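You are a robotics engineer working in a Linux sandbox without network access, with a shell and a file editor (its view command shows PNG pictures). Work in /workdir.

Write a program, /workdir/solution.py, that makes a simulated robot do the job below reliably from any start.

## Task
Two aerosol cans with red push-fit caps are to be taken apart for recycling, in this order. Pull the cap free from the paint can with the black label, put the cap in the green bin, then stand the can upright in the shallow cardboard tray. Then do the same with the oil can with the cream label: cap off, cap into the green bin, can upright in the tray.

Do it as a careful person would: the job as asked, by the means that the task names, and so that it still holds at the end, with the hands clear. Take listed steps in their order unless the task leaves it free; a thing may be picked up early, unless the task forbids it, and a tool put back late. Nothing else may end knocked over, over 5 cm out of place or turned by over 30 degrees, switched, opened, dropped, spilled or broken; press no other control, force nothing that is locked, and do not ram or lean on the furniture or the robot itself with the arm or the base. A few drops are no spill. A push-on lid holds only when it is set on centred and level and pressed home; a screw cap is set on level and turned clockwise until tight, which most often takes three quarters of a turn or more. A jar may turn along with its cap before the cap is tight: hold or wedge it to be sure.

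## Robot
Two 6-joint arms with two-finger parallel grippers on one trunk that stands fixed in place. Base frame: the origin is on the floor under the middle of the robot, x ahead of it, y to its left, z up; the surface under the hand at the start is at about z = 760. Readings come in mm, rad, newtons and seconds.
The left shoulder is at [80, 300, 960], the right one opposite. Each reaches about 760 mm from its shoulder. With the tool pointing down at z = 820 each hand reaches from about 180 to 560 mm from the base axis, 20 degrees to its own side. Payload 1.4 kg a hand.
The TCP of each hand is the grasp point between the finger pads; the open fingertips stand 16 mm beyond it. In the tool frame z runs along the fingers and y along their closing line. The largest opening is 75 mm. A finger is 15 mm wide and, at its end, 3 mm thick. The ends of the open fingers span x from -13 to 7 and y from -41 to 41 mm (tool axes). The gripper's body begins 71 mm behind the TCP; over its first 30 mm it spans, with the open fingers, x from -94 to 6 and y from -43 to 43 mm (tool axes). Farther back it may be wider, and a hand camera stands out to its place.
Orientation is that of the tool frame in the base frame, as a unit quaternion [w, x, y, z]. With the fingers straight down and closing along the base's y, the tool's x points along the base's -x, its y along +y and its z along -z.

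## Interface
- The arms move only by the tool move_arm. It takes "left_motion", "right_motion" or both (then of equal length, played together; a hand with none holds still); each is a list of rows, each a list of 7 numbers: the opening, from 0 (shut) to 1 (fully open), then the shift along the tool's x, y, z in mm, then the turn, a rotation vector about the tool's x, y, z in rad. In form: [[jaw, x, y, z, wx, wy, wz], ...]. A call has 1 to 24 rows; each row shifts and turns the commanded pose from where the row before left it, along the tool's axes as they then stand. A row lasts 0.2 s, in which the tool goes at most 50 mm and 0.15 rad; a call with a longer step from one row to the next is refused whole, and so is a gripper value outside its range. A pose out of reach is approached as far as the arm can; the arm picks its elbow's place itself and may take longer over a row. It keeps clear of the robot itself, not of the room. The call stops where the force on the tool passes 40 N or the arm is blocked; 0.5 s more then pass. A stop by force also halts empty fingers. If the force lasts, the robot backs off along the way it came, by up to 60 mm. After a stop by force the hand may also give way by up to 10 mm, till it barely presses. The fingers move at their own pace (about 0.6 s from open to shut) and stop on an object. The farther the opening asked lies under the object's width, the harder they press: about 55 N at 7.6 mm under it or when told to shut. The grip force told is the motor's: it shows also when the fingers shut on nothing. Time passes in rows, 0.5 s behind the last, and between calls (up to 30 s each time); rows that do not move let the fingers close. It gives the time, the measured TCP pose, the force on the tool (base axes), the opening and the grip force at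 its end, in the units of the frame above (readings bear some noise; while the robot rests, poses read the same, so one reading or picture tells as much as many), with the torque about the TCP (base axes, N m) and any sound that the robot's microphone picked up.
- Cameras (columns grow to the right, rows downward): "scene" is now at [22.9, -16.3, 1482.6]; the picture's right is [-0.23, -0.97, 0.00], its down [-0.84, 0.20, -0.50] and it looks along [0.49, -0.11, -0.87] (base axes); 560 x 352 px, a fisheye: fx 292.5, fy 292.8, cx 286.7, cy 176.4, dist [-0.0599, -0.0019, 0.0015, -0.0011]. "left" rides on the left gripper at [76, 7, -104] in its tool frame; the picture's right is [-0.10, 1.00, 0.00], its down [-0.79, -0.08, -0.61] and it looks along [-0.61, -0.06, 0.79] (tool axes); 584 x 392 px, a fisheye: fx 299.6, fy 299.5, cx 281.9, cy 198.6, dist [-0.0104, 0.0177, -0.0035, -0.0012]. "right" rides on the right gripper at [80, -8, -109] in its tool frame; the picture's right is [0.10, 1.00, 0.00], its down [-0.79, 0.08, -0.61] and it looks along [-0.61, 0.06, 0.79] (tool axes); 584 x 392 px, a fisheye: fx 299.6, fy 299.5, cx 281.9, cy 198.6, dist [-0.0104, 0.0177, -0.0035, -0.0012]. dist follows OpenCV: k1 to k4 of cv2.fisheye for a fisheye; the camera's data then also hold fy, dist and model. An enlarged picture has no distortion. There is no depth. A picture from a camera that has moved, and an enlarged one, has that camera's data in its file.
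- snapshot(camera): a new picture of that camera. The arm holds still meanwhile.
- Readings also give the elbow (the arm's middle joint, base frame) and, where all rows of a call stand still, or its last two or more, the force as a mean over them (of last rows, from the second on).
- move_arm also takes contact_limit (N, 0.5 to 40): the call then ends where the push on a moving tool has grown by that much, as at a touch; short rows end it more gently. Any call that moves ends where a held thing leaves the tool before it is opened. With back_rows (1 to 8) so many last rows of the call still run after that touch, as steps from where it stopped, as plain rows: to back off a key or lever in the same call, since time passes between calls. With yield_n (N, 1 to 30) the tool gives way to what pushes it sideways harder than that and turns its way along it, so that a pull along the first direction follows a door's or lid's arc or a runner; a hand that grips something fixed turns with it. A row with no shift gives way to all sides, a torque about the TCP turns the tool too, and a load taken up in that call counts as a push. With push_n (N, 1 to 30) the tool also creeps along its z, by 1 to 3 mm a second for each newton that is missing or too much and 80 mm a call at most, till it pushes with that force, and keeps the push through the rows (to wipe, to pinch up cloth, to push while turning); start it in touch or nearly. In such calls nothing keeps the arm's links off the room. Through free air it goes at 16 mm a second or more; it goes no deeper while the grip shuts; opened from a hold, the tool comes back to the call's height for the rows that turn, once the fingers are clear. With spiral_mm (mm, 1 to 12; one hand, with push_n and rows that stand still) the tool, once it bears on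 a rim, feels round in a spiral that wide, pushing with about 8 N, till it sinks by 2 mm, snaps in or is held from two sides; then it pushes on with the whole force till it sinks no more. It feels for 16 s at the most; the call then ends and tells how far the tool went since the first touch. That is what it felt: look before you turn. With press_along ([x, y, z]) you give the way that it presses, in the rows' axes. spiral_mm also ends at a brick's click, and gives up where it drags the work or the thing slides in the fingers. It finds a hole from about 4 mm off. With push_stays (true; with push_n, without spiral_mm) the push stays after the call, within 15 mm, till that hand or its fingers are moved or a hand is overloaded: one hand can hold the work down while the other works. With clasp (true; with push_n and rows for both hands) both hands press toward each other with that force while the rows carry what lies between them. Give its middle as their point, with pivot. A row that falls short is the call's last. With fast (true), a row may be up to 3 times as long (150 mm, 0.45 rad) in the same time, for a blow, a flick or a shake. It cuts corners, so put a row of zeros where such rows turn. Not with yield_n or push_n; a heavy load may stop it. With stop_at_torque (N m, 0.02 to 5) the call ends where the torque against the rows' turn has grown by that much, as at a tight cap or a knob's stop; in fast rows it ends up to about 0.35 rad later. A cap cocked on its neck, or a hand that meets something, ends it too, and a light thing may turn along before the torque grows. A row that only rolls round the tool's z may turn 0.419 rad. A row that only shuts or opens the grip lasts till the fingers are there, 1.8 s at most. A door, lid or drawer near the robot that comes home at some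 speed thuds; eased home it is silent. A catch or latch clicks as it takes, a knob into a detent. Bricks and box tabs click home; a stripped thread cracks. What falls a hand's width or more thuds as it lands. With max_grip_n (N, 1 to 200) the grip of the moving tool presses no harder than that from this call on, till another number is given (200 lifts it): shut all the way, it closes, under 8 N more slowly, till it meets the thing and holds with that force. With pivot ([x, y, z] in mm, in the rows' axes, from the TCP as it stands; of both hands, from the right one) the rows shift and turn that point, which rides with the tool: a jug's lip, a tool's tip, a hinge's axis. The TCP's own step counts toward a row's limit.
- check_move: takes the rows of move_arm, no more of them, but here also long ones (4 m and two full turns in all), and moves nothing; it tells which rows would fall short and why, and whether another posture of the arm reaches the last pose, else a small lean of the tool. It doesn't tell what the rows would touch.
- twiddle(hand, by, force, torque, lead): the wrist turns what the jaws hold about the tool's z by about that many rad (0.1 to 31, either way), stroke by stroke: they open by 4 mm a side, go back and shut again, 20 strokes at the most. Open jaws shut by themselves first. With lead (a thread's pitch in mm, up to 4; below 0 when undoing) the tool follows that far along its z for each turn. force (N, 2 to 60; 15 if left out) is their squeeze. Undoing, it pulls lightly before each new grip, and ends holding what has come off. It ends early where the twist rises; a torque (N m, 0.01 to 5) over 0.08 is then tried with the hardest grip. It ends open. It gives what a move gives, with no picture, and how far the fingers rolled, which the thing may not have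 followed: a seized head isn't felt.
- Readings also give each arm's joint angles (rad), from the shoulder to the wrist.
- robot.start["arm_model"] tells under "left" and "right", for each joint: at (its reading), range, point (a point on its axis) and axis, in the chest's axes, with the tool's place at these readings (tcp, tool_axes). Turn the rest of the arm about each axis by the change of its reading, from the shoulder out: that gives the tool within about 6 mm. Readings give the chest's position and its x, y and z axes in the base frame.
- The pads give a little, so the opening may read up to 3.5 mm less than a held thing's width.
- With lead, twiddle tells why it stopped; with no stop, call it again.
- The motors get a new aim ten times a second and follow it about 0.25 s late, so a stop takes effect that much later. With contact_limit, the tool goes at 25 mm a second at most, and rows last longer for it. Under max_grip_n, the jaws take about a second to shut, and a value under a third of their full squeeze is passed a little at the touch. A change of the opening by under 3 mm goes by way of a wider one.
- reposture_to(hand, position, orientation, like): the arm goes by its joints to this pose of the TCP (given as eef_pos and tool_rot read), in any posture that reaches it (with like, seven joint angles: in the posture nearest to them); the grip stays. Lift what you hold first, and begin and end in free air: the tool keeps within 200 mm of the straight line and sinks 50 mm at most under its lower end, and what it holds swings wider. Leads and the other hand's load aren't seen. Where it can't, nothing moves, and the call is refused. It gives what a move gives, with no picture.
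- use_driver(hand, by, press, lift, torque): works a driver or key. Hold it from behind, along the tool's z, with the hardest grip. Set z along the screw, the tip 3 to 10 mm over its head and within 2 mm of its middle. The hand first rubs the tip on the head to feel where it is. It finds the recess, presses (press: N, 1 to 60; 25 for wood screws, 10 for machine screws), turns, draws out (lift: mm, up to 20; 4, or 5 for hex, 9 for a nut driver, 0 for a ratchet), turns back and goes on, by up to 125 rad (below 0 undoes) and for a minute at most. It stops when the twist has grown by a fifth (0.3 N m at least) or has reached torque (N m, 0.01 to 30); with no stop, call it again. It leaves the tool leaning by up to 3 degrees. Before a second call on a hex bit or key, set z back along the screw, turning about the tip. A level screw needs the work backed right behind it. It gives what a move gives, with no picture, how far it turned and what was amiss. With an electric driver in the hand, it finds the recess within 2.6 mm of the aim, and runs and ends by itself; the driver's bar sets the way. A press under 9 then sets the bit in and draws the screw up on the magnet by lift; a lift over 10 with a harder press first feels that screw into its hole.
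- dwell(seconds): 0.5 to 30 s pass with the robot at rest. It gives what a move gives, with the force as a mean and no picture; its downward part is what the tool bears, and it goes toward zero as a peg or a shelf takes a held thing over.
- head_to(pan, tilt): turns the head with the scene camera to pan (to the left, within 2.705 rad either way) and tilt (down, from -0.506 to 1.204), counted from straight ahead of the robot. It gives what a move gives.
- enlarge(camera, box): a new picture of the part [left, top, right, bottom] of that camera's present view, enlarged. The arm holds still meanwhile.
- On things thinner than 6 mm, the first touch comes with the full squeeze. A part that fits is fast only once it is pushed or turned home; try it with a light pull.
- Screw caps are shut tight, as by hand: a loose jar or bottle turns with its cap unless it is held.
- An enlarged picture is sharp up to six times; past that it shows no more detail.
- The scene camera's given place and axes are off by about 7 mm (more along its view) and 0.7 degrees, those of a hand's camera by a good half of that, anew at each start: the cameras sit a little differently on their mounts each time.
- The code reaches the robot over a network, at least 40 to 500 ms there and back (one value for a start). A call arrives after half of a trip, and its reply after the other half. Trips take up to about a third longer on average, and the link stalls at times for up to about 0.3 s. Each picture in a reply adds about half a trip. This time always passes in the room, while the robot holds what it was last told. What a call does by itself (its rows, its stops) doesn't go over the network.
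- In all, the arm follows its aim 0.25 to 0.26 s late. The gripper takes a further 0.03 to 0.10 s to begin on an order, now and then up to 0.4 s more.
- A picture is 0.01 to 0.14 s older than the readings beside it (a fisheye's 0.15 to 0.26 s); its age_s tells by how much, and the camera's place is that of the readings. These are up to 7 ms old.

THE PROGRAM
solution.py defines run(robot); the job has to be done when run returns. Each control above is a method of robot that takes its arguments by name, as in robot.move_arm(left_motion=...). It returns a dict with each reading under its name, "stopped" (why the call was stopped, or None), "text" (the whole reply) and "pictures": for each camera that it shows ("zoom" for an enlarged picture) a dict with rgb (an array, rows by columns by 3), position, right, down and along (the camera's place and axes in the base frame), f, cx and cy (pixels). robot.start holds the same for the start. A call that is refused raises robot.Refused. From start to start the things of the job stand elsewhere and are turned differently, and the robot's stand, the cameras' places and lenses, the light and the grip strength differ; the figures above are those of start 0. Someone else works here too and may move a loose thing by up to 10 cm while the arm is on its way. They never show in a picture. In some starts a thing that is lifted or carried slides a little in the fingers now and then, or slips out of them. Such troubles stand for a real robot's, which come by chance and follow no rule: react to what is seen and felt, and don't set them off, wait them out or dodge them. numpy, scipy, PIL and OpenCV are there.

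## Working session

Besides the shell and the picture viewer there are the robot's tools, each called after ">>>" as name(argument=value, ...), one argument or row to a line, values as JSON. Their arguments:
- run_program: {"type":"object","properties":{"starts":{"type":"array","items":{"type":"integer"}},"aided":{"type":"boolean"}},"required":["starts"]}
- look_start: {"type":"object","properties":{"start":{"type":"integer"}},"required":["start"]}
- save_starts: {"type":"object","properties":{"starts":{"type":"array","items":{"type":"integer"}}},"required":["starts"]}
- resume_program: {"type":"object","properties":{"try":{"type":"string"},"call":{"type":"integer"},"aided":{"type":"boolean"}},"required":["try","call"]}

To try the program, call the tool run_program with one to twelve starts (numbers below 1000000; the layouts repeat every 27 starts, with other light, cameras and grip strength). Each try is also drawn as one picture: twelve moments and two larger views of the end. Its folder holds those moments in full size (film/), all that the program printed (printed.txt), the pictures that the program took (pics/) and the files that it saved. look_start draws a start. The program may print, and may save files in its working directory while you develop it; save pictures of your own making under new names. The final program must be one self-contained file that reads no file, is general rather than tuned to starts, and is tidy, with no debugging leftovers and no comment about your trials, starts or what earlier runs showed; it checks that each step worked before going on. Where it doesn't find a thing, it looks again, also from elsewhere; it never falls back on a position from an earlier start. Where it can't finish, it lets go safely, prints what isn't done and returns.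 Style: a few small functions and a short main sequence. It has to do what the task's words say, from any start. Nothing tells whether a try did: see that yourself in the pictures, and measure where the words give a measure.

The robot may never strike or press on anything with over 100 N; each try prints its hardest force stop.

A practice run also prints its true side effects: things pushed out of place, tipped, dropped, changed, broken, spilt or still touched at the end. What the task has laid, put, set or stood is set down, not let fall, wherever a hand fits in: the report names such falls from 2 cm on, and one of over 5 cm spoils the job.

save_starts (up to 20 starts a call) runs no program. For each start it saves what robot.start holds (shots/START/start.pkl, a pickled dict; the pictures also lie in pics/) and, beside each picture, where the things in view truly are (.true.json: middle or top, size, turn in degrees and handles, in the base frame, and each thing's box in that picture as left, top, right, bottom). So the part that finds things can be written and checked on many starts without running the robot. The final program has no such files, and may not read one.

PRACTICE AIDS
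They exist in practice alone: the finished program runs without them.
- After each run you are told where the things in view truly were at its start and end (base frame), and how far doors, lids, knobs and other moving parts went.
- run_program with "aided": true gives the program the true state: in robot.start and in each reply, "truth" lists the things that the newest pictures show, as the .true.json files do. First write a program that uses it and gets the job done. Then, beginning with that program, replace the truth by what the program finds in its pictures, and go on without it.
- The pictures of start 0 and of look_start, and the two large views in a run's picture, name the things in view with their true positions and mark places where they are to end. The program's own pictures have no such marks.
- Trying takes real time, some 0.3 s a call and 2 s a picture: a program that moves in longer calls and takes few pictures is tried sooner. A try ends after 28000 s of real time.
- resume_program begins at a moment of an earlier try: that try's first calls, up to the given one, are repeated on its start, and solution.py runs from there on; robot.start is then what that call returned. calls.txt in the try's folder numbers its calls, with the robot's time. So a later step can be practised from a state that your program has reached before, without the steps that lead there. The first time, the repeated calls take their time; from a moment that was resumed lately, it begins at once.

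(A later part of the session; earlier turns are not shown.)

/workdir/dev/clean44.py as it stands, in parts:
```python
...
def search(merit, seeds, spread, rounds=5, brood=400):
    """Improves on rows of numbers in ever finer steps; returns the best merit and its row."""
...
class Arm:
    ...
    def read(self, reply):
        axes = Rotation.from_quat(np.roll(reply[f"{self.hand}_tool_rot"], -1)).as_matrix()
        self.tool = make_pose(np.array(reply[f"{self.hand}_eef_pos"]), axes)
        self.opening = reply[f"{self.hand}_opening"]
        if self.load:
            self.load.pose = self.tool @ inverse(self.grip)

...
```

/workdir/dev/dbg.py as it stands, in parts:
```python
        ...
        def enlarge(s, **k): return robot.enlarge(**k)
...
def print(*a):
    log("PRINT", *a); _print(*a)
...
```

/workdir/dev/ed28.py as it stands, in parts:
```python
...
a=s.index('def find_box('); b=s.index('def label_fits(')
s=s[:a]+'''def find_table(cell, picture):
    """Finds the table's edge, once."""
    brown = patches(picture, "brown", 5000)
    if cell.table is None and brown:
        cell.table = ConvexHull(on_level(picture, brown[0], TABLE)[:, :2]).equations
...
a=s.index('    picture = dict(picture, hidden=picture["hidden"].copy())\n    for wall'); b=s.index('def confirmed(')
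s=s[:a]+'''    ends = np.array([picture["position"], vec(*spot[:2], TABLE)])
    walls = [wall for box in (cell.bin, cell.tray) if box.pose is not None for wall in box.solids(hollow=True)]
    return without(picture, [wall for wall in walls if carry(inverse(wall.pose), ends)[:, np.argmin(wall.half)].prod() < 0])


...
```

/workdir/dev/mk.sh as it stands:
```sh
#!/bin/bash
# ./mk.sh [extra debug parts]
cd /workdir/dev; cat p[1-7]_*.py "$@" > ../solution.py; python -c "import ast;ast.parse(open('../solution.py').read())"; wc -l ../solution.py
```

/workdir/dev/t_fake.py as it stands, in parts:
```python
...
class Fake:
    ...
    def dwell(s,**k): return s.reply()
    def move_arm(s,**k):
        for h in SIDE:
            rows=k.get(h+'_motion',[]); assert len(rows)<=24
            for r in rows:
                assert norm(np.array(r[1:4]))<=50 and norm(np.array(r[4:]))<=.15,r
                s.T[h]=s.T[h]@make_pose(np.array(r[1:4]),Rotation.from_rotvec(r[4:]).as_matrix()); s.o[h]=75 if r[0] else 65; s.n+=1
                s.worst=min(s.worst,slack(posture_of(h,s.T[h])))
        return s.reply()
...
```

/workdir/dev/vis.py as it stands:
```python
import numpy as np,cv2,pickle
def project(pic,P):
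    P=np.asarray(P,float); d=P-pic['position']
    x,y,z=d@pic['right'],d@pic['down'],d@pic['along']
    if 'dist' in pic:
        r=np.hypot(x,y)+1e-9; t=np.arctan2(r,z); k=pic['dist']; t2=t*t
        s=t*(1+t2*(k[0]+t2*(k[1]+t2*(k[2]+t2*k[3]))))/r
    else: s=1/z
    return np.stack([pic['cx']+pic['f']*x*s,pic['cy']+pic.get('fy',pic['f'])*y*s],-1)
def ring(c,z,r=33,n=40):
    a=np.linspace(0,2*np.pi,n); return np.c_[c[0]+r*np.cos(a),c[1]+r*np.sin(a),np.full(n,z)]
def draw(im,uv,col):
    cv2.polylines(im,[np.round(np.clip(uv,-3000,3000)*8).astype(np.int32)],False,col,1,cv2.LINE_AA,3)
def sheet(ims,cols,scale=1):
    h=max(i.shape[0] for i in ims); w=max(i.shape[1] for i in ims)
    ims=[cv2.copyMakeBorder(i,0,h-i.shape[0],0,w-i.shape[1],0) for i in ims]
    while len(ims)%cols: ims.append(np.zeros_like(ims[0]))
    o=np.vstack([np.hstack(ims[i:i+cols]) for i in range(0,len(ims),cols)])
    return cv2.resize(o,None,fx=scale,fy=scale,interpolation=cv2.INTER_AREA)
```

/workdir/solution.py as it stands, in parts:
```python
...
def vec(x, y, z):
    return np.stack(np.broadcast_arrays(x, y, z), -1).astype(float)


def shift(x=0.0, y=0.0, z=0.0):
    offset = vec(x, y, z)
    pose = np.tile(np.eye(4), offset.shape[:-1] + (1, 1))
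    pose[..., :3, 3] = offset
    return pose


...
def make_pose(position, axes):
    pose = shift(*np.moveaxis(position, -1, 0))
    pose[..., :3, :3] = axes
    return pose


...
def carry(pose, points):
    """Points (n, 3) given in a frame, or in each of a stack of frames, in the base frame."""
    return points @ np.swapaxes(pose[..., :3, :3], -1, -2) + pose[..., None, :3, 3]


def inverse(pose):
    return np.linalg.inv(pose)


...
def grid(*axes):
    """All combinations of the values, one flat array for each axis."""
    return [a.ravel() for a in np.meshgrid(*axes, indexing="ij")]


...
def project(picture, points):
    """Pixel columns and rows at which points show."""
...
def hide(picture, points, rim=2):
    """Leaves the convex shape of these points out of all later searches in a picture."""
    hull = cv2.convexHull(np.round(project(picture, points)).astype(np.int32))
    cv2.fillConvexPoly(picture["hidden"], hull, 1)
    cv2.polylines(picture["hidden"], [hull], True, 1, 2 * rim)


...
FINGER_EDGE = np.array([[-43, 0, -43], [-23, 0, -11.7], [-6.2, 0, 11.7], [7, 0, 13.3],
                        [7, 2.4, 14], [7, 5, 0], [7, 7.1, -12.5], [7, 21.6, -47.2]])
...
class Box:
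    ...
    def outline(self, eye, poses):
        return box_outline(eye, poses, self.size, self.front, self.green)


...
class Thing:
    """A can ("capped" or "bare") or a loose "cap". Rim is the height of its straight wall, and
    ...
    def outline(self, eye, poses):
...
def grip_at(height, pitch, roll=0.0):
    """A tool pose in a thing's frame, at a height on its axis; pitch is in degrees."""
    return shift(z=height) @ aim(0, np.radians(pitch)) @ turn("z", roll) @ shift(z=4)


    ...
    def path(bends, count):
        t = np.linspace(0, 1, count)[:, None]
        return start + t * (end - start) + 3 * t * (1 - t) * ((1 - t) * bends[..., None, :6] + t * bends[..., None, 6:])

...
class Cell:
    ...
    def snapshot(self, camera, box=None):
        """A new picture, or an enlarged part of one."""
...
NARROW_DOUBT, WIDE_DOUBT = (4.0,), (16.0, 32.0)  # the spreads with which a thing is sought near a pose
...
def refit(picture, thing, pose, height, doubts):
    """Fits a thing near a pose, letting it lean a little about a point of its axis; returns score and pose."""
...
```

View /workdir/pics/a.png

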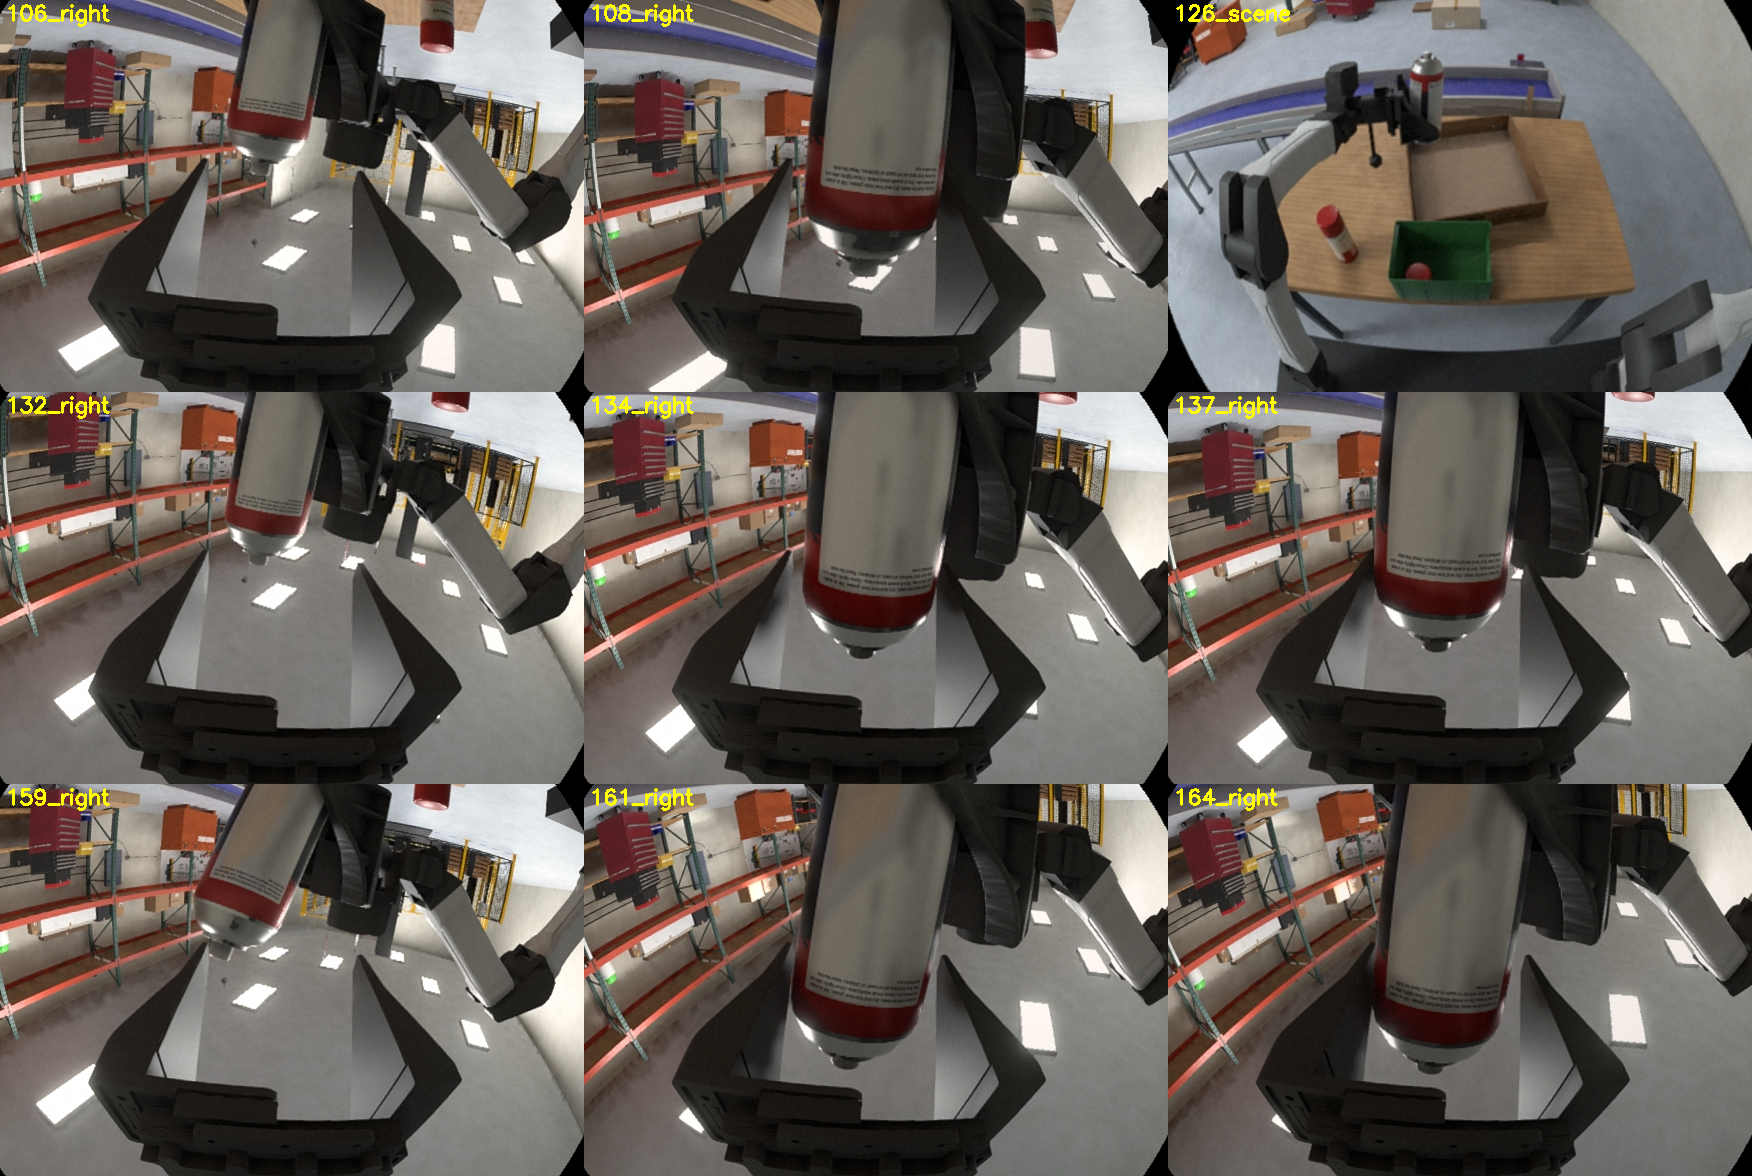

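```bash
cd /workdir/dev; ./mk.sh dbg.py; cat vw.py; cat /workdir/runs/052_start8115/pics/108_right.json; ls /workdir/runs/052_start8115/pics | grep -v png | head
```

```text
1609 ../solution.py
import sys,glob,pickle,numpy as np,cv2
from vis import sheet
def load(run):
    L=pickle.load(open(glob.glob(f'/workdir/runs/{run}*/log.pkl')[0],'rb'))
    for p in L:
        p['rgb']=cv2.imdecode(p['jpg'],1); sh=p['rgb'].shape[:2]
        un=lambda h:np.unpackbits(h)[:sh[0]*sh[1]].reshape(sh).astype(np.float32)
        p['hidden']=un(p['hidden'])
        for f in p['fits']: f['hidden']=un(f['hidden'])
    return L
def draw(p,i,S=1):
    im=cv2.resize((255*(p['rgb'][:,:,::-1]/255.)**.75).astype(np.uint8),None,fx=S,fy=S); best={}
    for f in p['fits']:
        if f['score']>best.get(f['name'],{'score':-9})['score']: best[f['name']]=f
    for k,f in enumerate(best.values()):
        col=[(0,255,0),(255,255,0),(0,255,255),(255,0,255),(255,128,0),(0,128,255)][k%6]
        for uv in f['uv']: cv2.circle(im,tuple(np.round(((np.clip(uv,-99,999)+.5)*S-.5)*4).astype(int)),4,col,-1,cv2.LINE_AA,2)
        cv2.putText(im,f"{i} {f['name']} {f['score']:.2f}",(5,15+15*k),0,.45,col)
    return im
if __name__=='__main__':
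    ims=[]
    for a in sys.argv[1:]:
        run,idx=a.split(':'); L=load(run)
        ims+=[draw(L[i],i) for i in (range(len(L)) if not idx else eval(f'np.r_[{idx.replace("-",":")}]')) if i<len(L)]
    cv2.imwrite('/workdir/pics/a.png',sheet(ims,3 if len(ims)<10 else 4,1 if len(ims)<10 else .8))
{"position": [493.0, -156.2, 1077.5], "right": [-0.8998, 0.4351, 0.033], "down": [-0.0577, -0.1933, 0.9795], "along": [0.4325, 0.8794, 0.199], "f": 299.6, "cx": 281.9, "cy": 198.6, "fy": 299.5, "dist": [-0.0104, 0.0177, -0.0035, -0.0012], "model": "fisheye", "age_s": 0.211}000_left.json
000_right.json
000_scene.json
011_scene.json
012_zoom.json
014_zoom.json
017_right.json
020_right.json
039_scene.json
040_zoom.json
```

>>> run_program(
  starts=[8115],
  aided=true,
)

```text
start 8115: the program ran to its end; ended at 478 s after 191 calls; force stops 0; side effects: none; picture: runs/053_start8115/film.png
truly, at the start (base frame, mm): spray can middle [411.0, -249.0, 849.0], turned 47.0 degrees; lid middle [411.0, -249.0, 933.0], turned 47.0 degrees; bin green top [378.0, 50.0, 764.0], turned 0.0 degrees; small cardboard tray middle [706.0, -16.0, 796.0], turned 101.0 degrees; penetrating oil can middle [428.0, 333.0, 841.0], turned -9.0 degrees; lid middle [428.0, 333.0, 913.0], turned -9.0 degrees; parts bin middle [378.0, 50.0, 822.0], turned 0.0 degrees
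truly, at the end (base frame, mm): spray can middle [636.0, -136.0, 853.0], turned 45.0 degrees; lid middle [343.0, 113.0, 790.0], turned 24.0 degrees; bin green top [378.0, 50.0, 764.0], turned 0.0 degrees; small cardboard tray middle [706.0, -16.0, 796.0], turned 101.0 degrees; penetrating oil can middle [577.0, 70.0, 845.0], turned -103.0 degrees; lid middle [345.0, 15.0, 787.0], turned -35.0 degrees
Both caps are in the bin and both cans stand in the tray.
```

```bash
cd /workdir/dev; cat > probe.py <<'EOF'
import numpy as np
from scipy.spatial.transform import Rotation
np.set_printoptions(precision=1, suppress=True, linewidth=200)
def tool(r,h):
    T=np.eye(4); T[:3,3]=r[h+"_eef_pos"]; T[:3,:3]=Rotation.from_quat(np.roll(r[h+"_tool_rot"],-1)).as_matrix(); return T
def show(robot,r):
    s=robot.snapshot(camera="right"); robot.snapshot(camera="left")
    th=s.get("truth") or []; th=th["things"] if isinstance(th,dict) else th
    for h in ("left","right"):
        T=tool(r,h); print(h,T[:3,3],"z",T[:3,2]*100,"y",T[:3,1]*100,"op",r[h+"_opening"],"F",r[h+"_force"])
        for t in th:
            if t["name"]=="spray can": print("   can in tool",(np.linalg.inv(T)@[*t["centre"],1])[:3], t["centre"],t["size"])
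def run(robot):
    r=robot.dwell(seconds=0.5); show(robot,r)
    robot.enlarge(camera="scene",box=[180,20,380,160])
    r=robot.move_arm(right_motion=[[0,0,0,0,0,0,0]]); print(r["stopped"]); show(robot,r)
    robot.enlarge(camera="scene",box=[180,20,380,160])
    r=robot.dwell(seconds=3); show(robot,r)
EOF
cp probe.py ../solution.py
```

```text
(no output)
```

>>> resume_program(
  try="052_start8115",
  call=88,
  aided=true,
)

```text
start 8115: the program ran to its end; ended at 250 s after 11 calls; force stops 0; side effects: spray paint is still touched; picture: runs/054_start8115/film.png
truly, at the start (base frame, mm): spray can middle [411.0, -249.0, 849.0], turned 47.0 degrees; lid middle [411.0, -249.0, 933.0], turned 47.0 degrees; bin green top [378.0, 50.0, 764.0], turned 0.0 degrees; small cardboard tray middle [706.0, -16.0, 796.0], turned 101.0 degrees; penetrating oil can middle [428.0, 333.0, 841.0], turned -9.0 degrees; lid middle [428.0, 333.0, 913.0], turned -9.0 degrees; parts bin middle [378.0, 50.0, 822.0], turned 0.0 degrees
truly, at the end (base frame, mm): spray can middle [549.0, -24.0, 1058.0], turned 89.0 degrees; lid middle [351.0, 112.0, 790.0], turned 15.0 degrees; bin green top [379.0, 51.0, 764.0], turned 0.0 degrees; small cardboard tray middle [706.0, -16.0, 796.0], turned 101.0 degrees; penetrating oil can middle [428.0, 333.0, 841.0], turned -9.0 degrees; lid middle [428.0, 333.0, 913.0], turned -9.0 degrees; parts bin middle [379.0, 51.0, 822.0], turned 0.0 degrees
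left [ 541.2  -24.3 1003.9] z [ 15.2 -98.7  -5.8] y [98.8 15.3 -1.3] op 64.5 F [-2.5, 1.0, -5.1]
   can in tool [-54.2   6.9  -1.3] [549.0, -25.0, 1058.0] [66.0, 66.0, 179.0]
right [ 566.2   -5.8 1086.4] z [ 37.3  80.1 -46.9] y [-86.1  48.7  14.6] op 74.9 F [2.1, -0.7, 2.5]
   can in tool [37.4  1.3 -8.5] [549.0, -25.0, 1058.0] [66.0, 66.0, 179.0]
None
left [ 541.8  -24.2 1004. ] z [ 15.4 -98.6  -5.6] y [98.8 15.5 -1.3] op 64.5 F [-1.8, 2.0, -5.1]
   can in tool [-54.1   6.5  -2.1] [549.0, -24.0, 1058.0] [66.0, 66.0, 179.0]
right [ 564.6   -4.4 1086.3] z [ 36.6  80.4 -46.9] y [-86.3  48.2  15.1] op 61.9 F [-5.2, -4.3, -0.1]
   can in tool [36.9 -0.3 -8.2] [549.0, -24.0, 1058.0] [66.0, 66.0, 179.0]
left [ 541.9  -24.1 1004.1] z [ 15.6 -98.6  -5.8] y [98.8 15.7 -1.2] op 64.5 F [-1.9, 1.0, -5.4]
   can in tool [-54.    6.4  -2.1] [549.0, -24.0, 1058.0] [66.0, 66.0, 179.0]
right [ 564.7   -4.3 1086.4] z [ 36.6  80.4 -46.9] y [-86.3  48.2  15.1] op 61.9 F [-4.7, -4.4, -0.1]
   can in tool [37.  -0.2 -8.3] [549.0, -24.0, 1058.0] [66.0, 66.0, 179.0]
```

```bash
cd /workdir/runs/054_start8115; ls pics | grep png; python - <<'EOF'
import cv2,numpy as np,glob
n=sorted(glob.glob('pics/*.png'))[-8:]
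ims=[]
for k in n:
    im=cv2.resize(cv2.imread(k),(584,392)); cv2.putText(im,k,(5,20),0,.7,(0,255,255),2); ims.append(im)
cv2.imwrite('/workdir/pics/a.png',np.vstack([np.hstack(ims[i:i+3]) for i in (0,3)]))
EOF
cd /workdir/dev; grep -h "mv r\|fit\|grasp" ../runs/053_start8115/out.txt | sed -n '40,75p' | cut -c1-170
```

```text
117_right.png
118_left.png
119_zoom.png
121_right.png
122_left.png
123_zoom.png
126_right.png
127_left.png
  58.9    mv r 9 [ 419.7 -249.   974.4] off [15.9  2.2 36.4] [ 1.  -6.9 -0.1] F [ 1.  0. -8.] op 63.8
  64.4    mv r 14 [ 380.1 -234.6 1158.9] off [ 3.9  2.  30.9] [ 0.1 -6.2  1. ] F [-1.  1. -8.] op 63.8
  64.4 grasp left paint can [ 386. -235. 1012.]p3 [ 4.  0. 29.]p-0
  75.5   fit 5 left fingers 0.83 [-3.   0.6  3.9]
  75.5   fit 5 left paint can/capped 0.55 [  6.9 -10.6  13.7   3.9  -2.5]
  75.5   fit 5 left paint can/capped 0.55 [  7.  -10.6  13.7   3.9  -2.4]
  75.5   fit 5 left paint can/capped 0.55 [  7.7 -10.8  14.1   3.8  -2.6]
  75.5   fit 5 left paint can/capped 0.55 [  6.8 -10.8  13.7   3.9  -2.6]
  82.0   fit 6 left paint can/capped 0.53 [-0.4  3.8 -1.4  0.2  1. ]
  82.0   fit 6 left paint can/capped 0.53 [-0.4  3.8 -1.3  0.1  1. ]
  91.0    mv r 7 [ 384.  -237.5 1215.9] off [ 1.4  3.  13.5] [ 0.7 -2.6  0.5] F [-0.  1. -3.] op 63.8
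  93.0    mv r 6 [ 370.5 -235.5 1243.9] off [-1.4  1.5  0.9] [ 0.2 -0.   0.1] F [-1.  2. -4.] op 63.8
 107.1    mv r 14 [ 390.8  -88.5 1072.8] off [1.3 1.6 1.2] [ 0.2 -0.2 -0.2] F [-3. -2. -4.] op 63.8
 110.7    mv r 14 [362.3 113.7 951.7] off [ 0.   1.2 -3.3] [-0.5  0.  -0.1] F [-4. -6. -2.] op 63.8
 110.7   fit 7 right green bin/ 1.04 [  1.  -10.6   3.1  -1.7  -0.6   2.4]
 110.7   fit 7 right green bin/ 0.70 [  7.9  24.  -11.   -1.7   0.7   1.9]
 113.6    mv r 5 [363.8 107.7 946.6] off [ 1.2 -1.8  1.6] [-0.  -0.1 -0.3] F [2. 3. 2.] op 63.8
 115.8    mv r 7 [364.8 103.7 914.4] off [ 1.4 -0.8  3.8] [ 0.8 -0.6 -0.1] F [2. 3. 0.] op 63.8
 117.9    mv r 7 [366.6 105.5 891.3] off [-0.3 -1.6 -3.1] [0.1 0.  0.2] F [-0.  2.  1.] op 63.8
 120.1    mv r 7 [365.2 104.2 865.8] off [-0.5 -1.1 -7.6] [-0.5  0.6 -0. ] F [-2.  0.  2.] op 63.8
 122.3    mv r 7 [364.6 104.9 835.7] off [-0.1 -1.3 -7.5] [-0.4  0.3 -0.1] F [-1. -0.  2.] op 63.8
 124.0    mv r 5 [365.1 106.1 821.7] off [-0.2 -2.7 -7.7] [-0.3  0.1 -0.1] F [-1.  0.  2.] op 63.8
 125.6    mv r 4 [364.9 105.2 813.6] off [-0.2 -3.2 -6.6] [-0.3 -0.  -0.3] F [-0.  2.  2.] op 63.8
 127.2    mv r 4 [365.  105.  808.2] off [-0.2 -3.5 -8.2] [-0.4  0.1 -0.2] F [ 0. -0.  2.] op 63.8
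 128.8    mv r 4 [364.9 105.2 803.4] off [ -0.1  -4.  -10.4] [-0.6  0.2 -0.1] F [ 0. -0.  3.] op 63.8
 130.3    mv r 4 [365.8 105.7 803.1] off [ -1.   -5.  -17.1] [-0.9  0.5 -0. ] F [-2. -2.  6.] op 63.8
 131.9    mv r 4 [366.  106.4 804.3] off [-0.2 -0.7 -4.2] [-0.2  0.  -0.2] F [-1. -2. -0.] op 63.8
 134.0    mv r 1 [365.2 106.6 803.9] off [ 0.6 -0.9 -3.8] [-0.1  0.  -0.1] F [-0. -0. -1.] op 75.0
 138.3    mv r 18 [364.4 103.8 942.3] off [ 1.2 -0.   5.4] [ 0.5 -0.5  0. ] F [-1. -3. -2.] op 75.0
 138.3   fit 8 right fingers 0.63 [ 1.6  0.3 -1.9]
 145.5    mv r 17 [ 358.3 -303.4 1025. ] off [-2.3 -1.9 -0.6] [ 0.2 -0.  -0.1] F [2. 1. 2.] op 75.0
 149.7    mv r 17 [  66.6 -590.5 1083.3] off [-0.5 -4.4  2.9] [-0.7 -0.   0.1] F [ 2.  2. -3.] op 75.0
 154.2 grasp right paint can [ 536.  -21. 1077.]p20 [  4.   0. 116.]p25
 159.4    mv r 18 [ 307.  -419.8 1089.5] off [ 2.1 -0.2 -0.2] [ 0.2 -0.3  0.5] F [-1. -1. -0.] op 75.0
 163.8    mv r 18 [ 488.4 -109.9 1111.7] off [1.1 2.1 1.5] [ 0.1 -0.6  0.7] F [-5. -0. -2.] op 75.0
 163.8   fit 9 right fingers 0.57 [ 2.4 -0.2 -1.2]
```

View /workdir/pics/a.png

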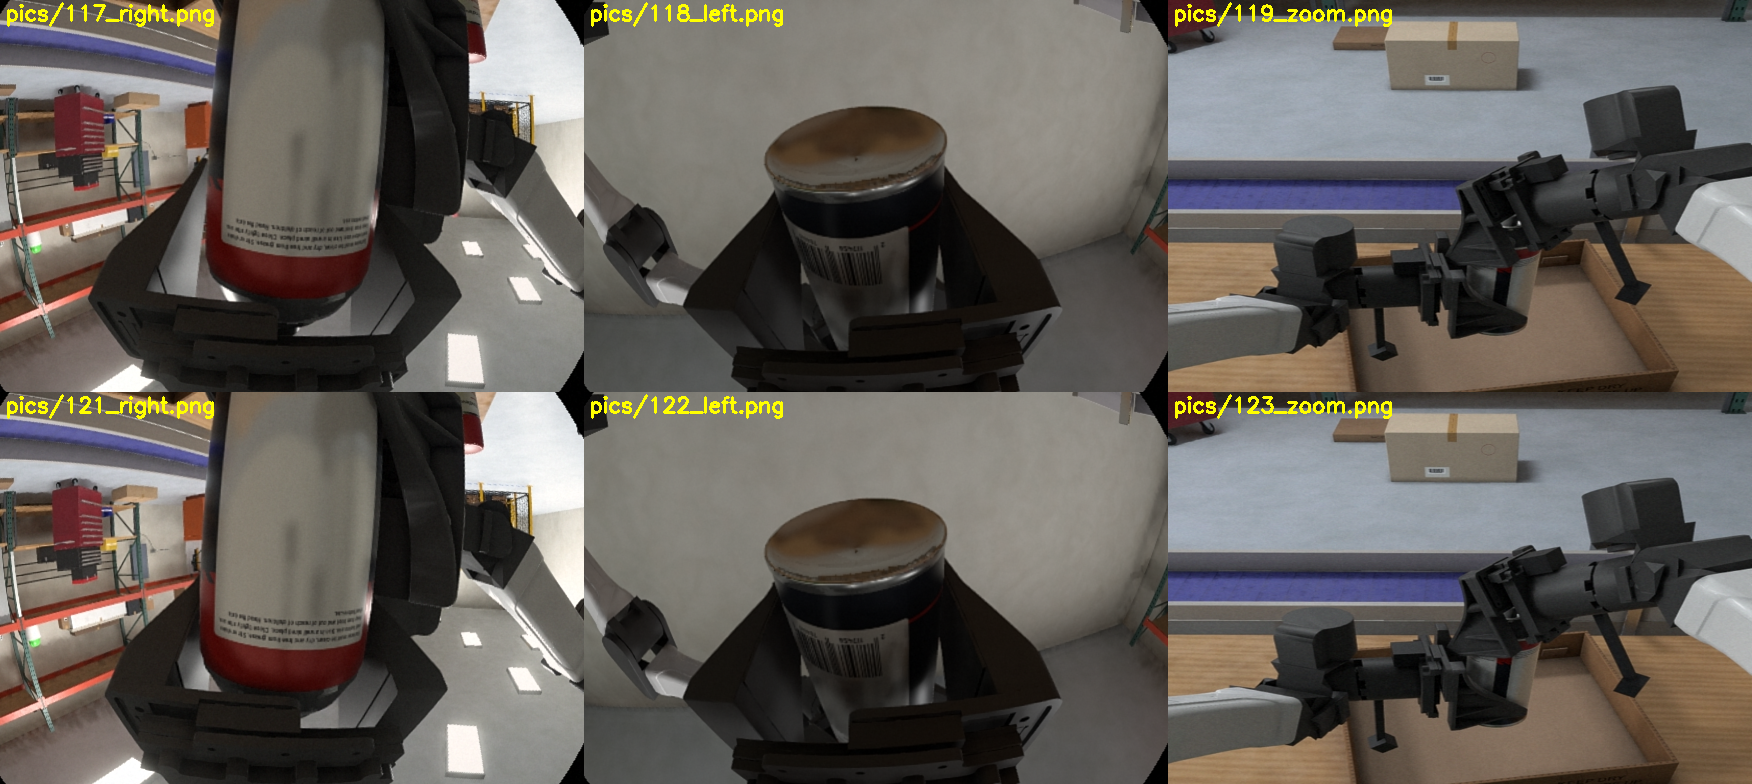

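>>> resume_program(
  try="052_start8115",
  call=113,
  aided=true,
)

```text
start 8115: the program ran to its end; ended at 312 s after 11 calls; force stops 0; side effects: spray paint is still touched; picture: runs/055_start8115/film.png
truly, at the start (base frame, mm): spray can middle [411.0, -249.0, 849.0], turned 47.0 degrees; lid middle [411.0, -249.0, 933.0], turned 47.0 degrees; bin green top [378.0, 50.0, 764.0], turned 0.0 degrees; small cardboard tray middle [706.0, -16.0, 796.0], turned 101.0 degrees; penetrating oil can middle [428.0, 333.0, 841.0], turned -9.0 degrees; lid middle [428.0, 333.0, 913.0], turned -9.0 degrees; parts bin middle [378.0, 50.0, 822.0], turned 0.0 degrees
truly, at the end (base frame, mm): spray can middle [565.0, 12.0, 1068.0], turned 91.0 degrees; lid middle [351.0, 112.0, 790.0], turned 15.0 degrees; bin green top [379.0, 51.0, 764.0], turned 0.0 degrees; small cardboard tray middle [706.0, -16.0, 796.0], turned 101.0 degrees; penetrating oil can middle [428.0, 333.0, 841.0], turned -9.0 degrees; lid middle [428.0, 333.0, 913.0], turned -9.0 degrees; parts bin middle [379.0, 51.0, 822.0], turned 0.0 degrees
left [ 559.4   12.8 1012.8] z [ 19.8 -97.9  -5.6] y [98.  19.8  1.5] op 64.5 F [-3.4, 0.8, -3.1]
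   can in tool [-55.2   5.9  -0.2] [565.0, 11.0, 1068.0] [66.0, 66.0, 179.0]
right [ 579.8   32.7 1103.6] z [ 38.3  89.  -24.6] y [-89.5  42.4  14. ] op 75.0 F [-6.3, -4.0, -2.8]
   can in tool [ 41.1  -1.  -16.2] [565.0, 11.0, 1068.0] [66.0, 66.0, 179.0]
None
left [ 559.4   13.  1012.8] z [ 19.8 -97.9  -5.6] y [98.  19.8  1.5] op 64.5 F [-2.5, 1.6, -2.6]
   can in tool [-55.2   5.9  -0. ] [565.0, 11.0, 1068.0] [66.0, 66.0, 179.0]
right [ 581.6   32.7 1103.3] z [ 38.8  88.8 -24.7] y [-89.3  42.8  13.9] op 61.7 F [-6.6, -3.1, -0.1]
   can in tool [ 41.3   0.6 -17. ] [565.0, 11.0, 1068.0] [66.0, 66.0, 179.0]
left [ 559.5   13.1 1012.7] z [ 19.8 -97.9  -5.6] y [98.  19.8  1.5] op 64.5 F [-2.9, 1.3, -2.8]
   can in tool [-55.3   6.   -0.9] [565.0, 12.0, 1068.0] [66.0, 66.0, 179.0]
right [ 581.7   32.8 1103.2] z [ 38.8  88.8 -24.7] y [-89.3  42.8  13.9] op 61.7 F [-7.2, -3.9, 0.8]
   can in tool [ 41.1   1.1 -16.3] [565.0, 12.0, 1068.0] [66.0, 66.0, 179.0]
```

```bash
cd /workdir/dev; python - <<'EOF'
import glob,re,numpy as np
# opening after each closing, by what was gripped
rows={}
for f in sorted(glob.glob('/workdir/runs/0[3-5]*/out.txt')):
    L=open(f).read().split('\n'); cur=None
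    for i,l in enumerate(L):
        m=re.search(r' grasp (\w+) (.*?) \[.*\]p-?\d+ \[(.*?)\]p(-?\d+)',l)
        if m: cur=(m[1],m[2],np.array(m[3].split(),float)[2],int(m[4])); continue
        m=re.search(r'mv (\w) 1 .* op ([\d.]+)',l)
        if m and cur and m[1]==cur[0][0] and float(m[2])<74:
            kind='cap' if "cap" in cur[1] else 'foot' if cur[2]<35 else 'top' if cur[2]<125 else 'bycap'
            rows.setdefault((kind,cur[3] if kind=='top' else 0),[]).append((float(m[2]),f.split('/')[-2])); cur=None
for k,v in sorted(rows.items()):
    a=np.array([x[0] for x in v]); print(k,len(a),np.percentile(a,[0,2,10,50,90,100]).round(1),sorted(v)[:5])
EOF
```

```text
('bycap', 0) 127 [63.2 63.2 63.4 63.8 64.2 64.8] [(63.2, '032_start2176'), (63.2, '037_start2176'), (63.2, '041_start5400'), (63.2, '047_start4325'), (63.2, '047_start4345')]
('cap', 0) 1 [63.6 63.6 63.6 63.6 63.6 63.6] [(63.6, '040_start97')]
('foot', 0) 124 [62.6 63.1 63.6 64.4 64.8 65. ] [(62.6, '047_start4333'), (63.0, '051_start810001'), (63.1, '041_start5413'), (63.2, '041_start5404'), (63.2, '047_start4324')]
('top', -36) 1 [65. 65. 65. 65. 65. 65.] [(65.0, '042_start5416')]
('top', -27) 1 [65. 65. 65. 65. 65. 65.] [(65.0, '042_start5416')]
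('top', 15) 48 [62.5 63.  63.5 64.3 64.6 65.5] [(62.5, '048_start810022'), (63.0, '048_start270001'), (63.2, '043_start5416'), (63.2, '047_start4324'), (63.3, '051_start810001')]
('top', 25) 43 [62.5 62.8 63.2 64.  64.8 65. ] [(62.5, '041_start5415'), (62.8, '030_start14'), (63.0, '047_start4329'), (63.0, '051_start810016'), (63.2, '050_start54019')]
('top', 35) 44 [63.1 63.3 63.7 64.4 64.8 65.1] [(63.1, '041_start5405'), (63.3, '047_start4323'), (63.4, '050_start4332'), (63.5, '048_start810021'), (63.7, '047_start4330')]
('top', 45) 9 [62.7 63.  64.  64.7 64.7 64.8] [(62.7, '050_start810016'), (64.3, '037_start97'), (64.3, '043_start5416'), (64.3, '050_start4332'), (64.7, '032_start2176')]
```

```bash
cd /workdir/dev; ./mk.sh >/dev/null; cat > /tmp/o.py <<'EOF'
import sys,json,cv2,numpy as np
sys.path.insert(0,'/workdir/dev/bak51')
from solution import *
np.set_printoptions(precision=1,suppress=True,linewidth=200)
def load(f):
    p=json.load(open(f+'.json')); p['rgb']=cv2.imread(f+'.png')[:,:,::-1].copy()
    for k in ('position','right','down','along'): p[k]=np.array(p[k])
    p['hidden']=np.zeros(p['rgb'].shape[:2],np.float32); return p
p0=load('/workdir/runs/052_start8115/pics/000_right')
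import pickle
L=pickle.load(open('/workdir/runs/053_start8115/log.pkl','rb'))
q=[p for p in L if p['camera']=='right'][-1]; T=q['tools']['right']
def cam(p): return make_pose(np.array(p['position']),np.stack([p['right'],p['down'],p['along']],1))
C=inverse(T)@cam(q)   # includes lens shift
raw=load(sorted(__import__('glob').glob('/workdir/runs/053_start8115/pics/*right.png'))[-1][:-4]); C0=inverse(T)@cam(raw)
print(C[:3,3],C0[:3,3])
can=Thing("paint can","bare",147,179,True)
ims=[]
for f,pitch,back in [('052_start8115/pics/106_right',25,105),('052_start8115/pics/108_right',25,45),('054_start8115/pics/117_right',25,0),('052_start8115/pics/132_right',15,105),('052_start8115/pics/134_right',15,45),('052_start8115/pics/137_right',15,45)]:
    p=load('/workdir/runs/'+f); tool=cam(p)@inverse(C0); p['position']=(tool@C)[:3,3]
    finger=np.vstack([FINGER_EDGE,[[7,26,-64],[7,0,-64]]])+[0,37.5,0]
    for side in (1,-1): hide(p,carry(tool,finger*[1,side,1]))
    hide(p,carry(tool,vec(*grid([7,-60],np.linspace(-62,62,7),[-57,-100]))))
    g=grip_at(118,pitch); pose=tool@shift(z=back)@inverse(g)
    s,seen=refit(p,can,pose,118,WIDE_DOUBT)
    print(f,s,(inverse(tool)@seen@g)[:3,3],np.degrees(Rotation.from_matrix((inverse(tool)@seen@g)[:3,:3]).as_rotvec()), 'axis',seen[:3,2]*100,'mid',carry(seen,vec([0],0,89.5)))
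    im=p['rgb'][:,:,::-1].copy()
    for P,col in ((pose,(0,0,255)),(seen,(0,255,0))):
        o=can.outline(p['position'],P[None])
        for uv in project(p,o[0])[0]: cv2.circle(im,tuple(np.round(uv).astype(int)),2,col,-1)
    ims.append(im)
cv2.imwrite('/workdir/pics/a.png',np.vstack([np.hstack(ims[i:i+3]) for i in (0,3)]))
EOF
python /tmp/o.py
cat > probe.py <<'EOF'
import numpy as np
def run(robot):
    r=robot.dwell(seconds=0.5); robot.snapshot(camera="scene"); robot.snapshot(camera="right"); robot.snapshot(camera="left")
    for k in ("left_eef_pos","right_eef_pos","left_opening","right_opening"): print(k,r[k])
EOF
cp probe.py ../solution.py
```

```text
[  81.8   -8.1 -111.6] [  79.3   -7.2 -110.3]
052_start8115/pics/106_right 0.5968120790167004 [ -4.2 -10.3 147.2] [-2.3  4.8  4.5] axis [13.7 -2.3 99. ] mid [[ 565.6    0.1 1050.2]]
052_start8115/pics/108_right 0.6640719859056685 [ 7.6  3.4 24.3] [-0.3 -2.7  0.7] axis [10.5 -8.2 99.1] mid [[ 552.   -18.2 1056.4]]
054_start8115/pics/117_right 0.3525379833144938 [12.5  2.3 -9.5] [ 0.1 -3.6 -0.3] axis [11.8 -7.2 99. ] mid [[ 551.3  -18.8 1053.4]]
052_start8115/pics/132_right 0.624997257871639 [ -5.5 -11.9 142.5] [-1.4 -2.4  5.7] axis [  7.6 -13.8  98.7] mid [[ 583.4   38.6 1068.8]]
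052_start8115/pics/134_right 0.6130295209841371 [13.5  2.9 21.9] [-0.5  1.8  1.8] axis [13.5 -4.8 99. ] mid [[ 566.8   15.  1064.3]]
052_start8115/pics/137_right 0.5328626948304623 [10.4 -4.7 28. ] [ 0.4 -6.6 -1.7] axis [  5.2 -13.4  99. ] mid [[ 571.5   19.7 1068.7]]
```

View /workdir/pics/a.png

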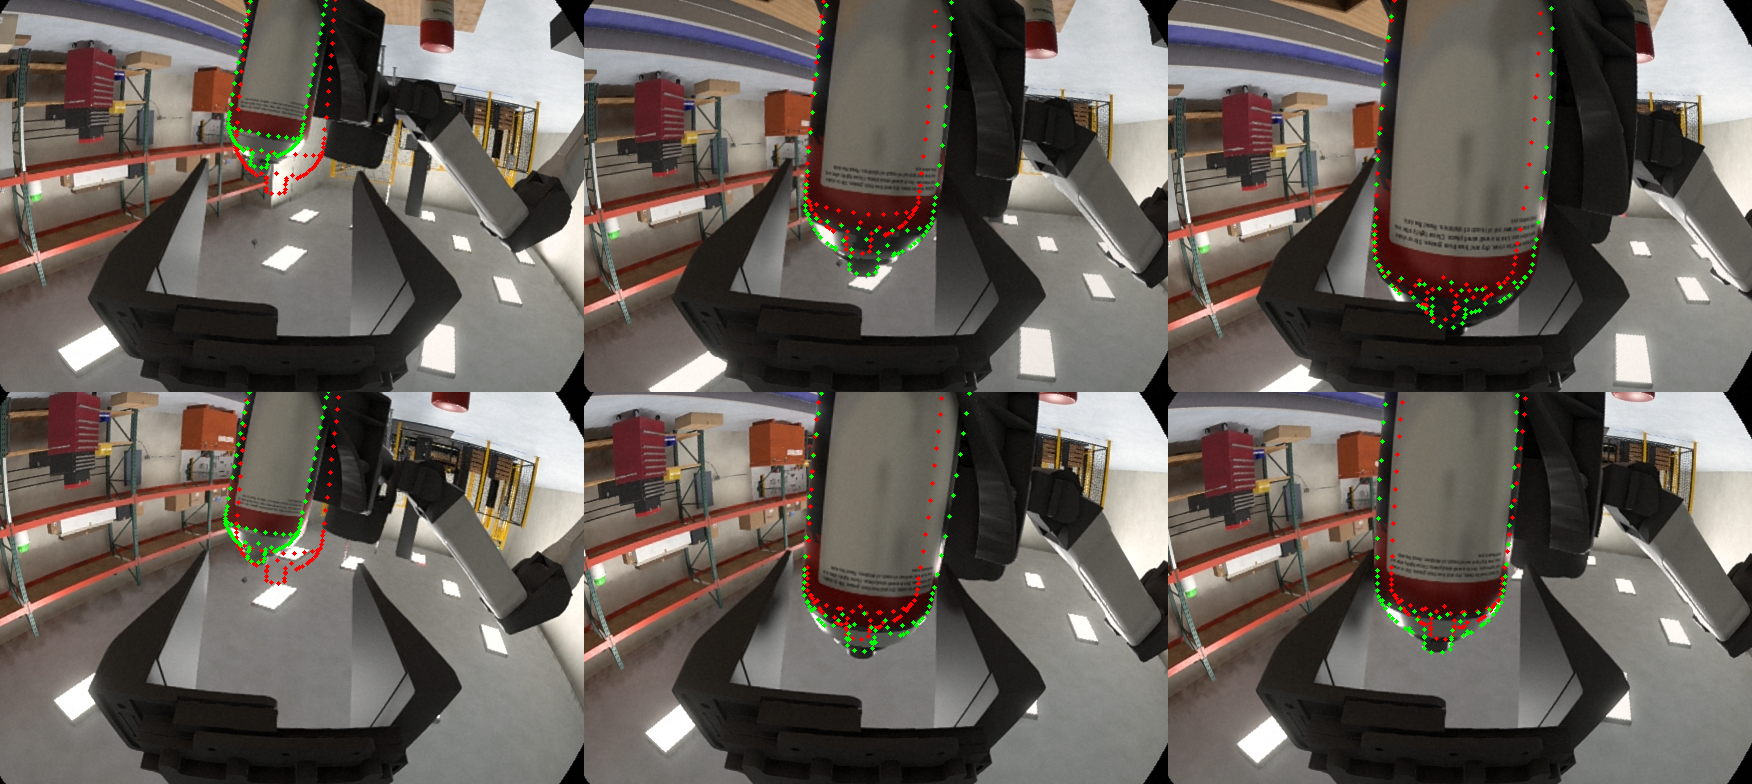

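>>> resume_program(
  try="052_start8115",
  call=117,
  aided=true,
)

```text
start 8115: the program ran to its end; ended at 312 s after 4 calls; force stops 0; side effects: spray paint is still touched; picture: runs/056_start8115/film.png
truly, at the start (base frame, mm): spray can middle [411.0, -249.0, 849.0], turned 47.0 degrees; lid middle [411.0, -249.0, 933.0], turned 47.0 degrees; bin green top [378.0, 50.0, 764.0], turned 0.0 degrees; small cardboard tray middle [706.0, -16.0, 796.0], turned 101.0 degrees; penetrating oil can middle [428.0, 333.0, 841.0], turned -9.0 degrees; lid middle [428.0, 333.0, 913.0], turned -9.0 degrees; parts bin middle [378.0, 50.0, 822.0], turned 0.0 degrees
truly, at the end (base frame, mm): spray can middle [563.0, 95.0, 1099.0], turned 91.0 degrees; lid middle [351.0, 112.0, 790.0], turned 15.0 degrees; bin green top [379.0, 51.0, 764.0], turned 0.0 degrees; small cardboard tray middle [706.0, -16.0, 796.0], turned 101.0 degrees; penetrating oil can middle [428.0, 333.0, 841.0], turned -9.0 degrees; lid middle [428.0, 333.0, 913.0], turned -9.0 degrees; parts bin middle [379.0, 51.0, 822.0], turned 0.0 degrees
left_eef_pos [549.8, 112.1, 1048.0]
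right_eef_pos [569.6, 45.0, 1107.2]
left_opening 64.3
right_opening 75.0
```

```bash
cd /workdir/dev; python - <<'EOF'
import glob,re,numpy as np
np.set_printoptions(precision=1,suppress=True,linewidth=200)
W=[];N=[]
for f in sorted(glob.glob('/workdir/runs/04[7-9]*/out.txt')+glob.glob('/workdir/runs/05*/out.txt')):
    L=open(f).read().split('\n'); cur=None
    for l in L:
        m=re.search(r' grasp (\w+) (.*?) \[.*\]p-?\d+ \[(.*?)\]p(-?\d+)',l)
        if m:
            z=np.array(m[3].split(),float)[2]; cur=dict(kind='foot' if z<35 else 'top' if z<125 else 'bycap',run=f.split('/')[-2],fits={}); W.append(cur); continue
        m=re.search(r'fit (\d+) (left|right) .*can/\w+ ([\d.]+) \[(.*)\]',l)
        if m and cur:
            v=(float(m[3]),np.array(m[4].replace('-',' -').split(),float))
            if v[0]>cur['fits'].get(m[1],(0,))[0]: cur['fits'][m[1]]=v
for k in ('bycap','foot','top'):
    w=[c for c in W if c['kind']==k and len(c['fits'])>1]
    a=np.array([list(c['fits'].values())[0][1] for c in w]); b=np.array([list(c['fits'].values())[1][1] for c in w])
    print(k,len(w)); print(' first',np.percentile(a,[0,5,50,95,100],axis=0).T); print(' second',np.percentile(b,[0,5,50,95,100],axis=0).T)
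EOF
```

```text
bycap 83
 first [[ -7.2  -5.3   7.1  17.1  27.5]
 [-24.2 -17.4  -4.9  10.3  15.8]
 [-18.6 -12.1   1.3  16.6  22.6]
 [ -6.5  -4.1   0.5   3.8   7.1]
 [ -9.   -4.7  -1.9   2.2   4.9]]
 second [[-7.9 -4.9 -1.9  0.2  1.8]
 [-4.8 -3.4 -0.2  4.   5.2]
 [-4.2 -3.1  0.7  3.8  5.2]
 [-1.1 -0.5  0.1  0.6  0.9]
 [-1.6 -1.4  0.5  3.2  4.4]]
foot 82
 first [[ -7.1  -2.8  14.4  37.2  42.2]
 [-24.4 -20.4  -0.4  19.1  28.4]
 [-28.5 -13.6   4.1  29.4  40.5]
 [-10.1  -3.5   0.2   6.1  10.1]
 [-11.6 -10.1  -3.3   2.3   2.8]]
 second [[-25.7 -11.9  -3.    1.5   2.3]
 [ -6.5  -2.5   0.2   5.6   8.5]
 [ -7.3  -2.4   0.9   5.8   8.2]
 [ -1.3  -0.8   0.    0.8   1.2]
 [ -1.3  -0.7   0.9   4.9  10.2]]
top 92
 first [[-21.2  -1.   11.9  26.2  44.6]
 [-20.9 -17.4   0.4  16.8  30.2]
 [-53.4 -26.   -3.7  11.7  20.6]
 [-10.7  -5.7   0.6   6.4   8.9]
 [-26.   -8.6  -3.    4.4  10.2]]
 second [[-33.8  -6.8  -1.2   3.9   8. ]
 [ -5.7  -4.4   0.2   5.    9.5]
 [ -2.3  -1.3   1.9   6.8   9.9]
 [ -1.9  -0.8   0.1   1.4   2.5]
 [ -3.1  -2.4   0.1   2.7   3.6]]
```

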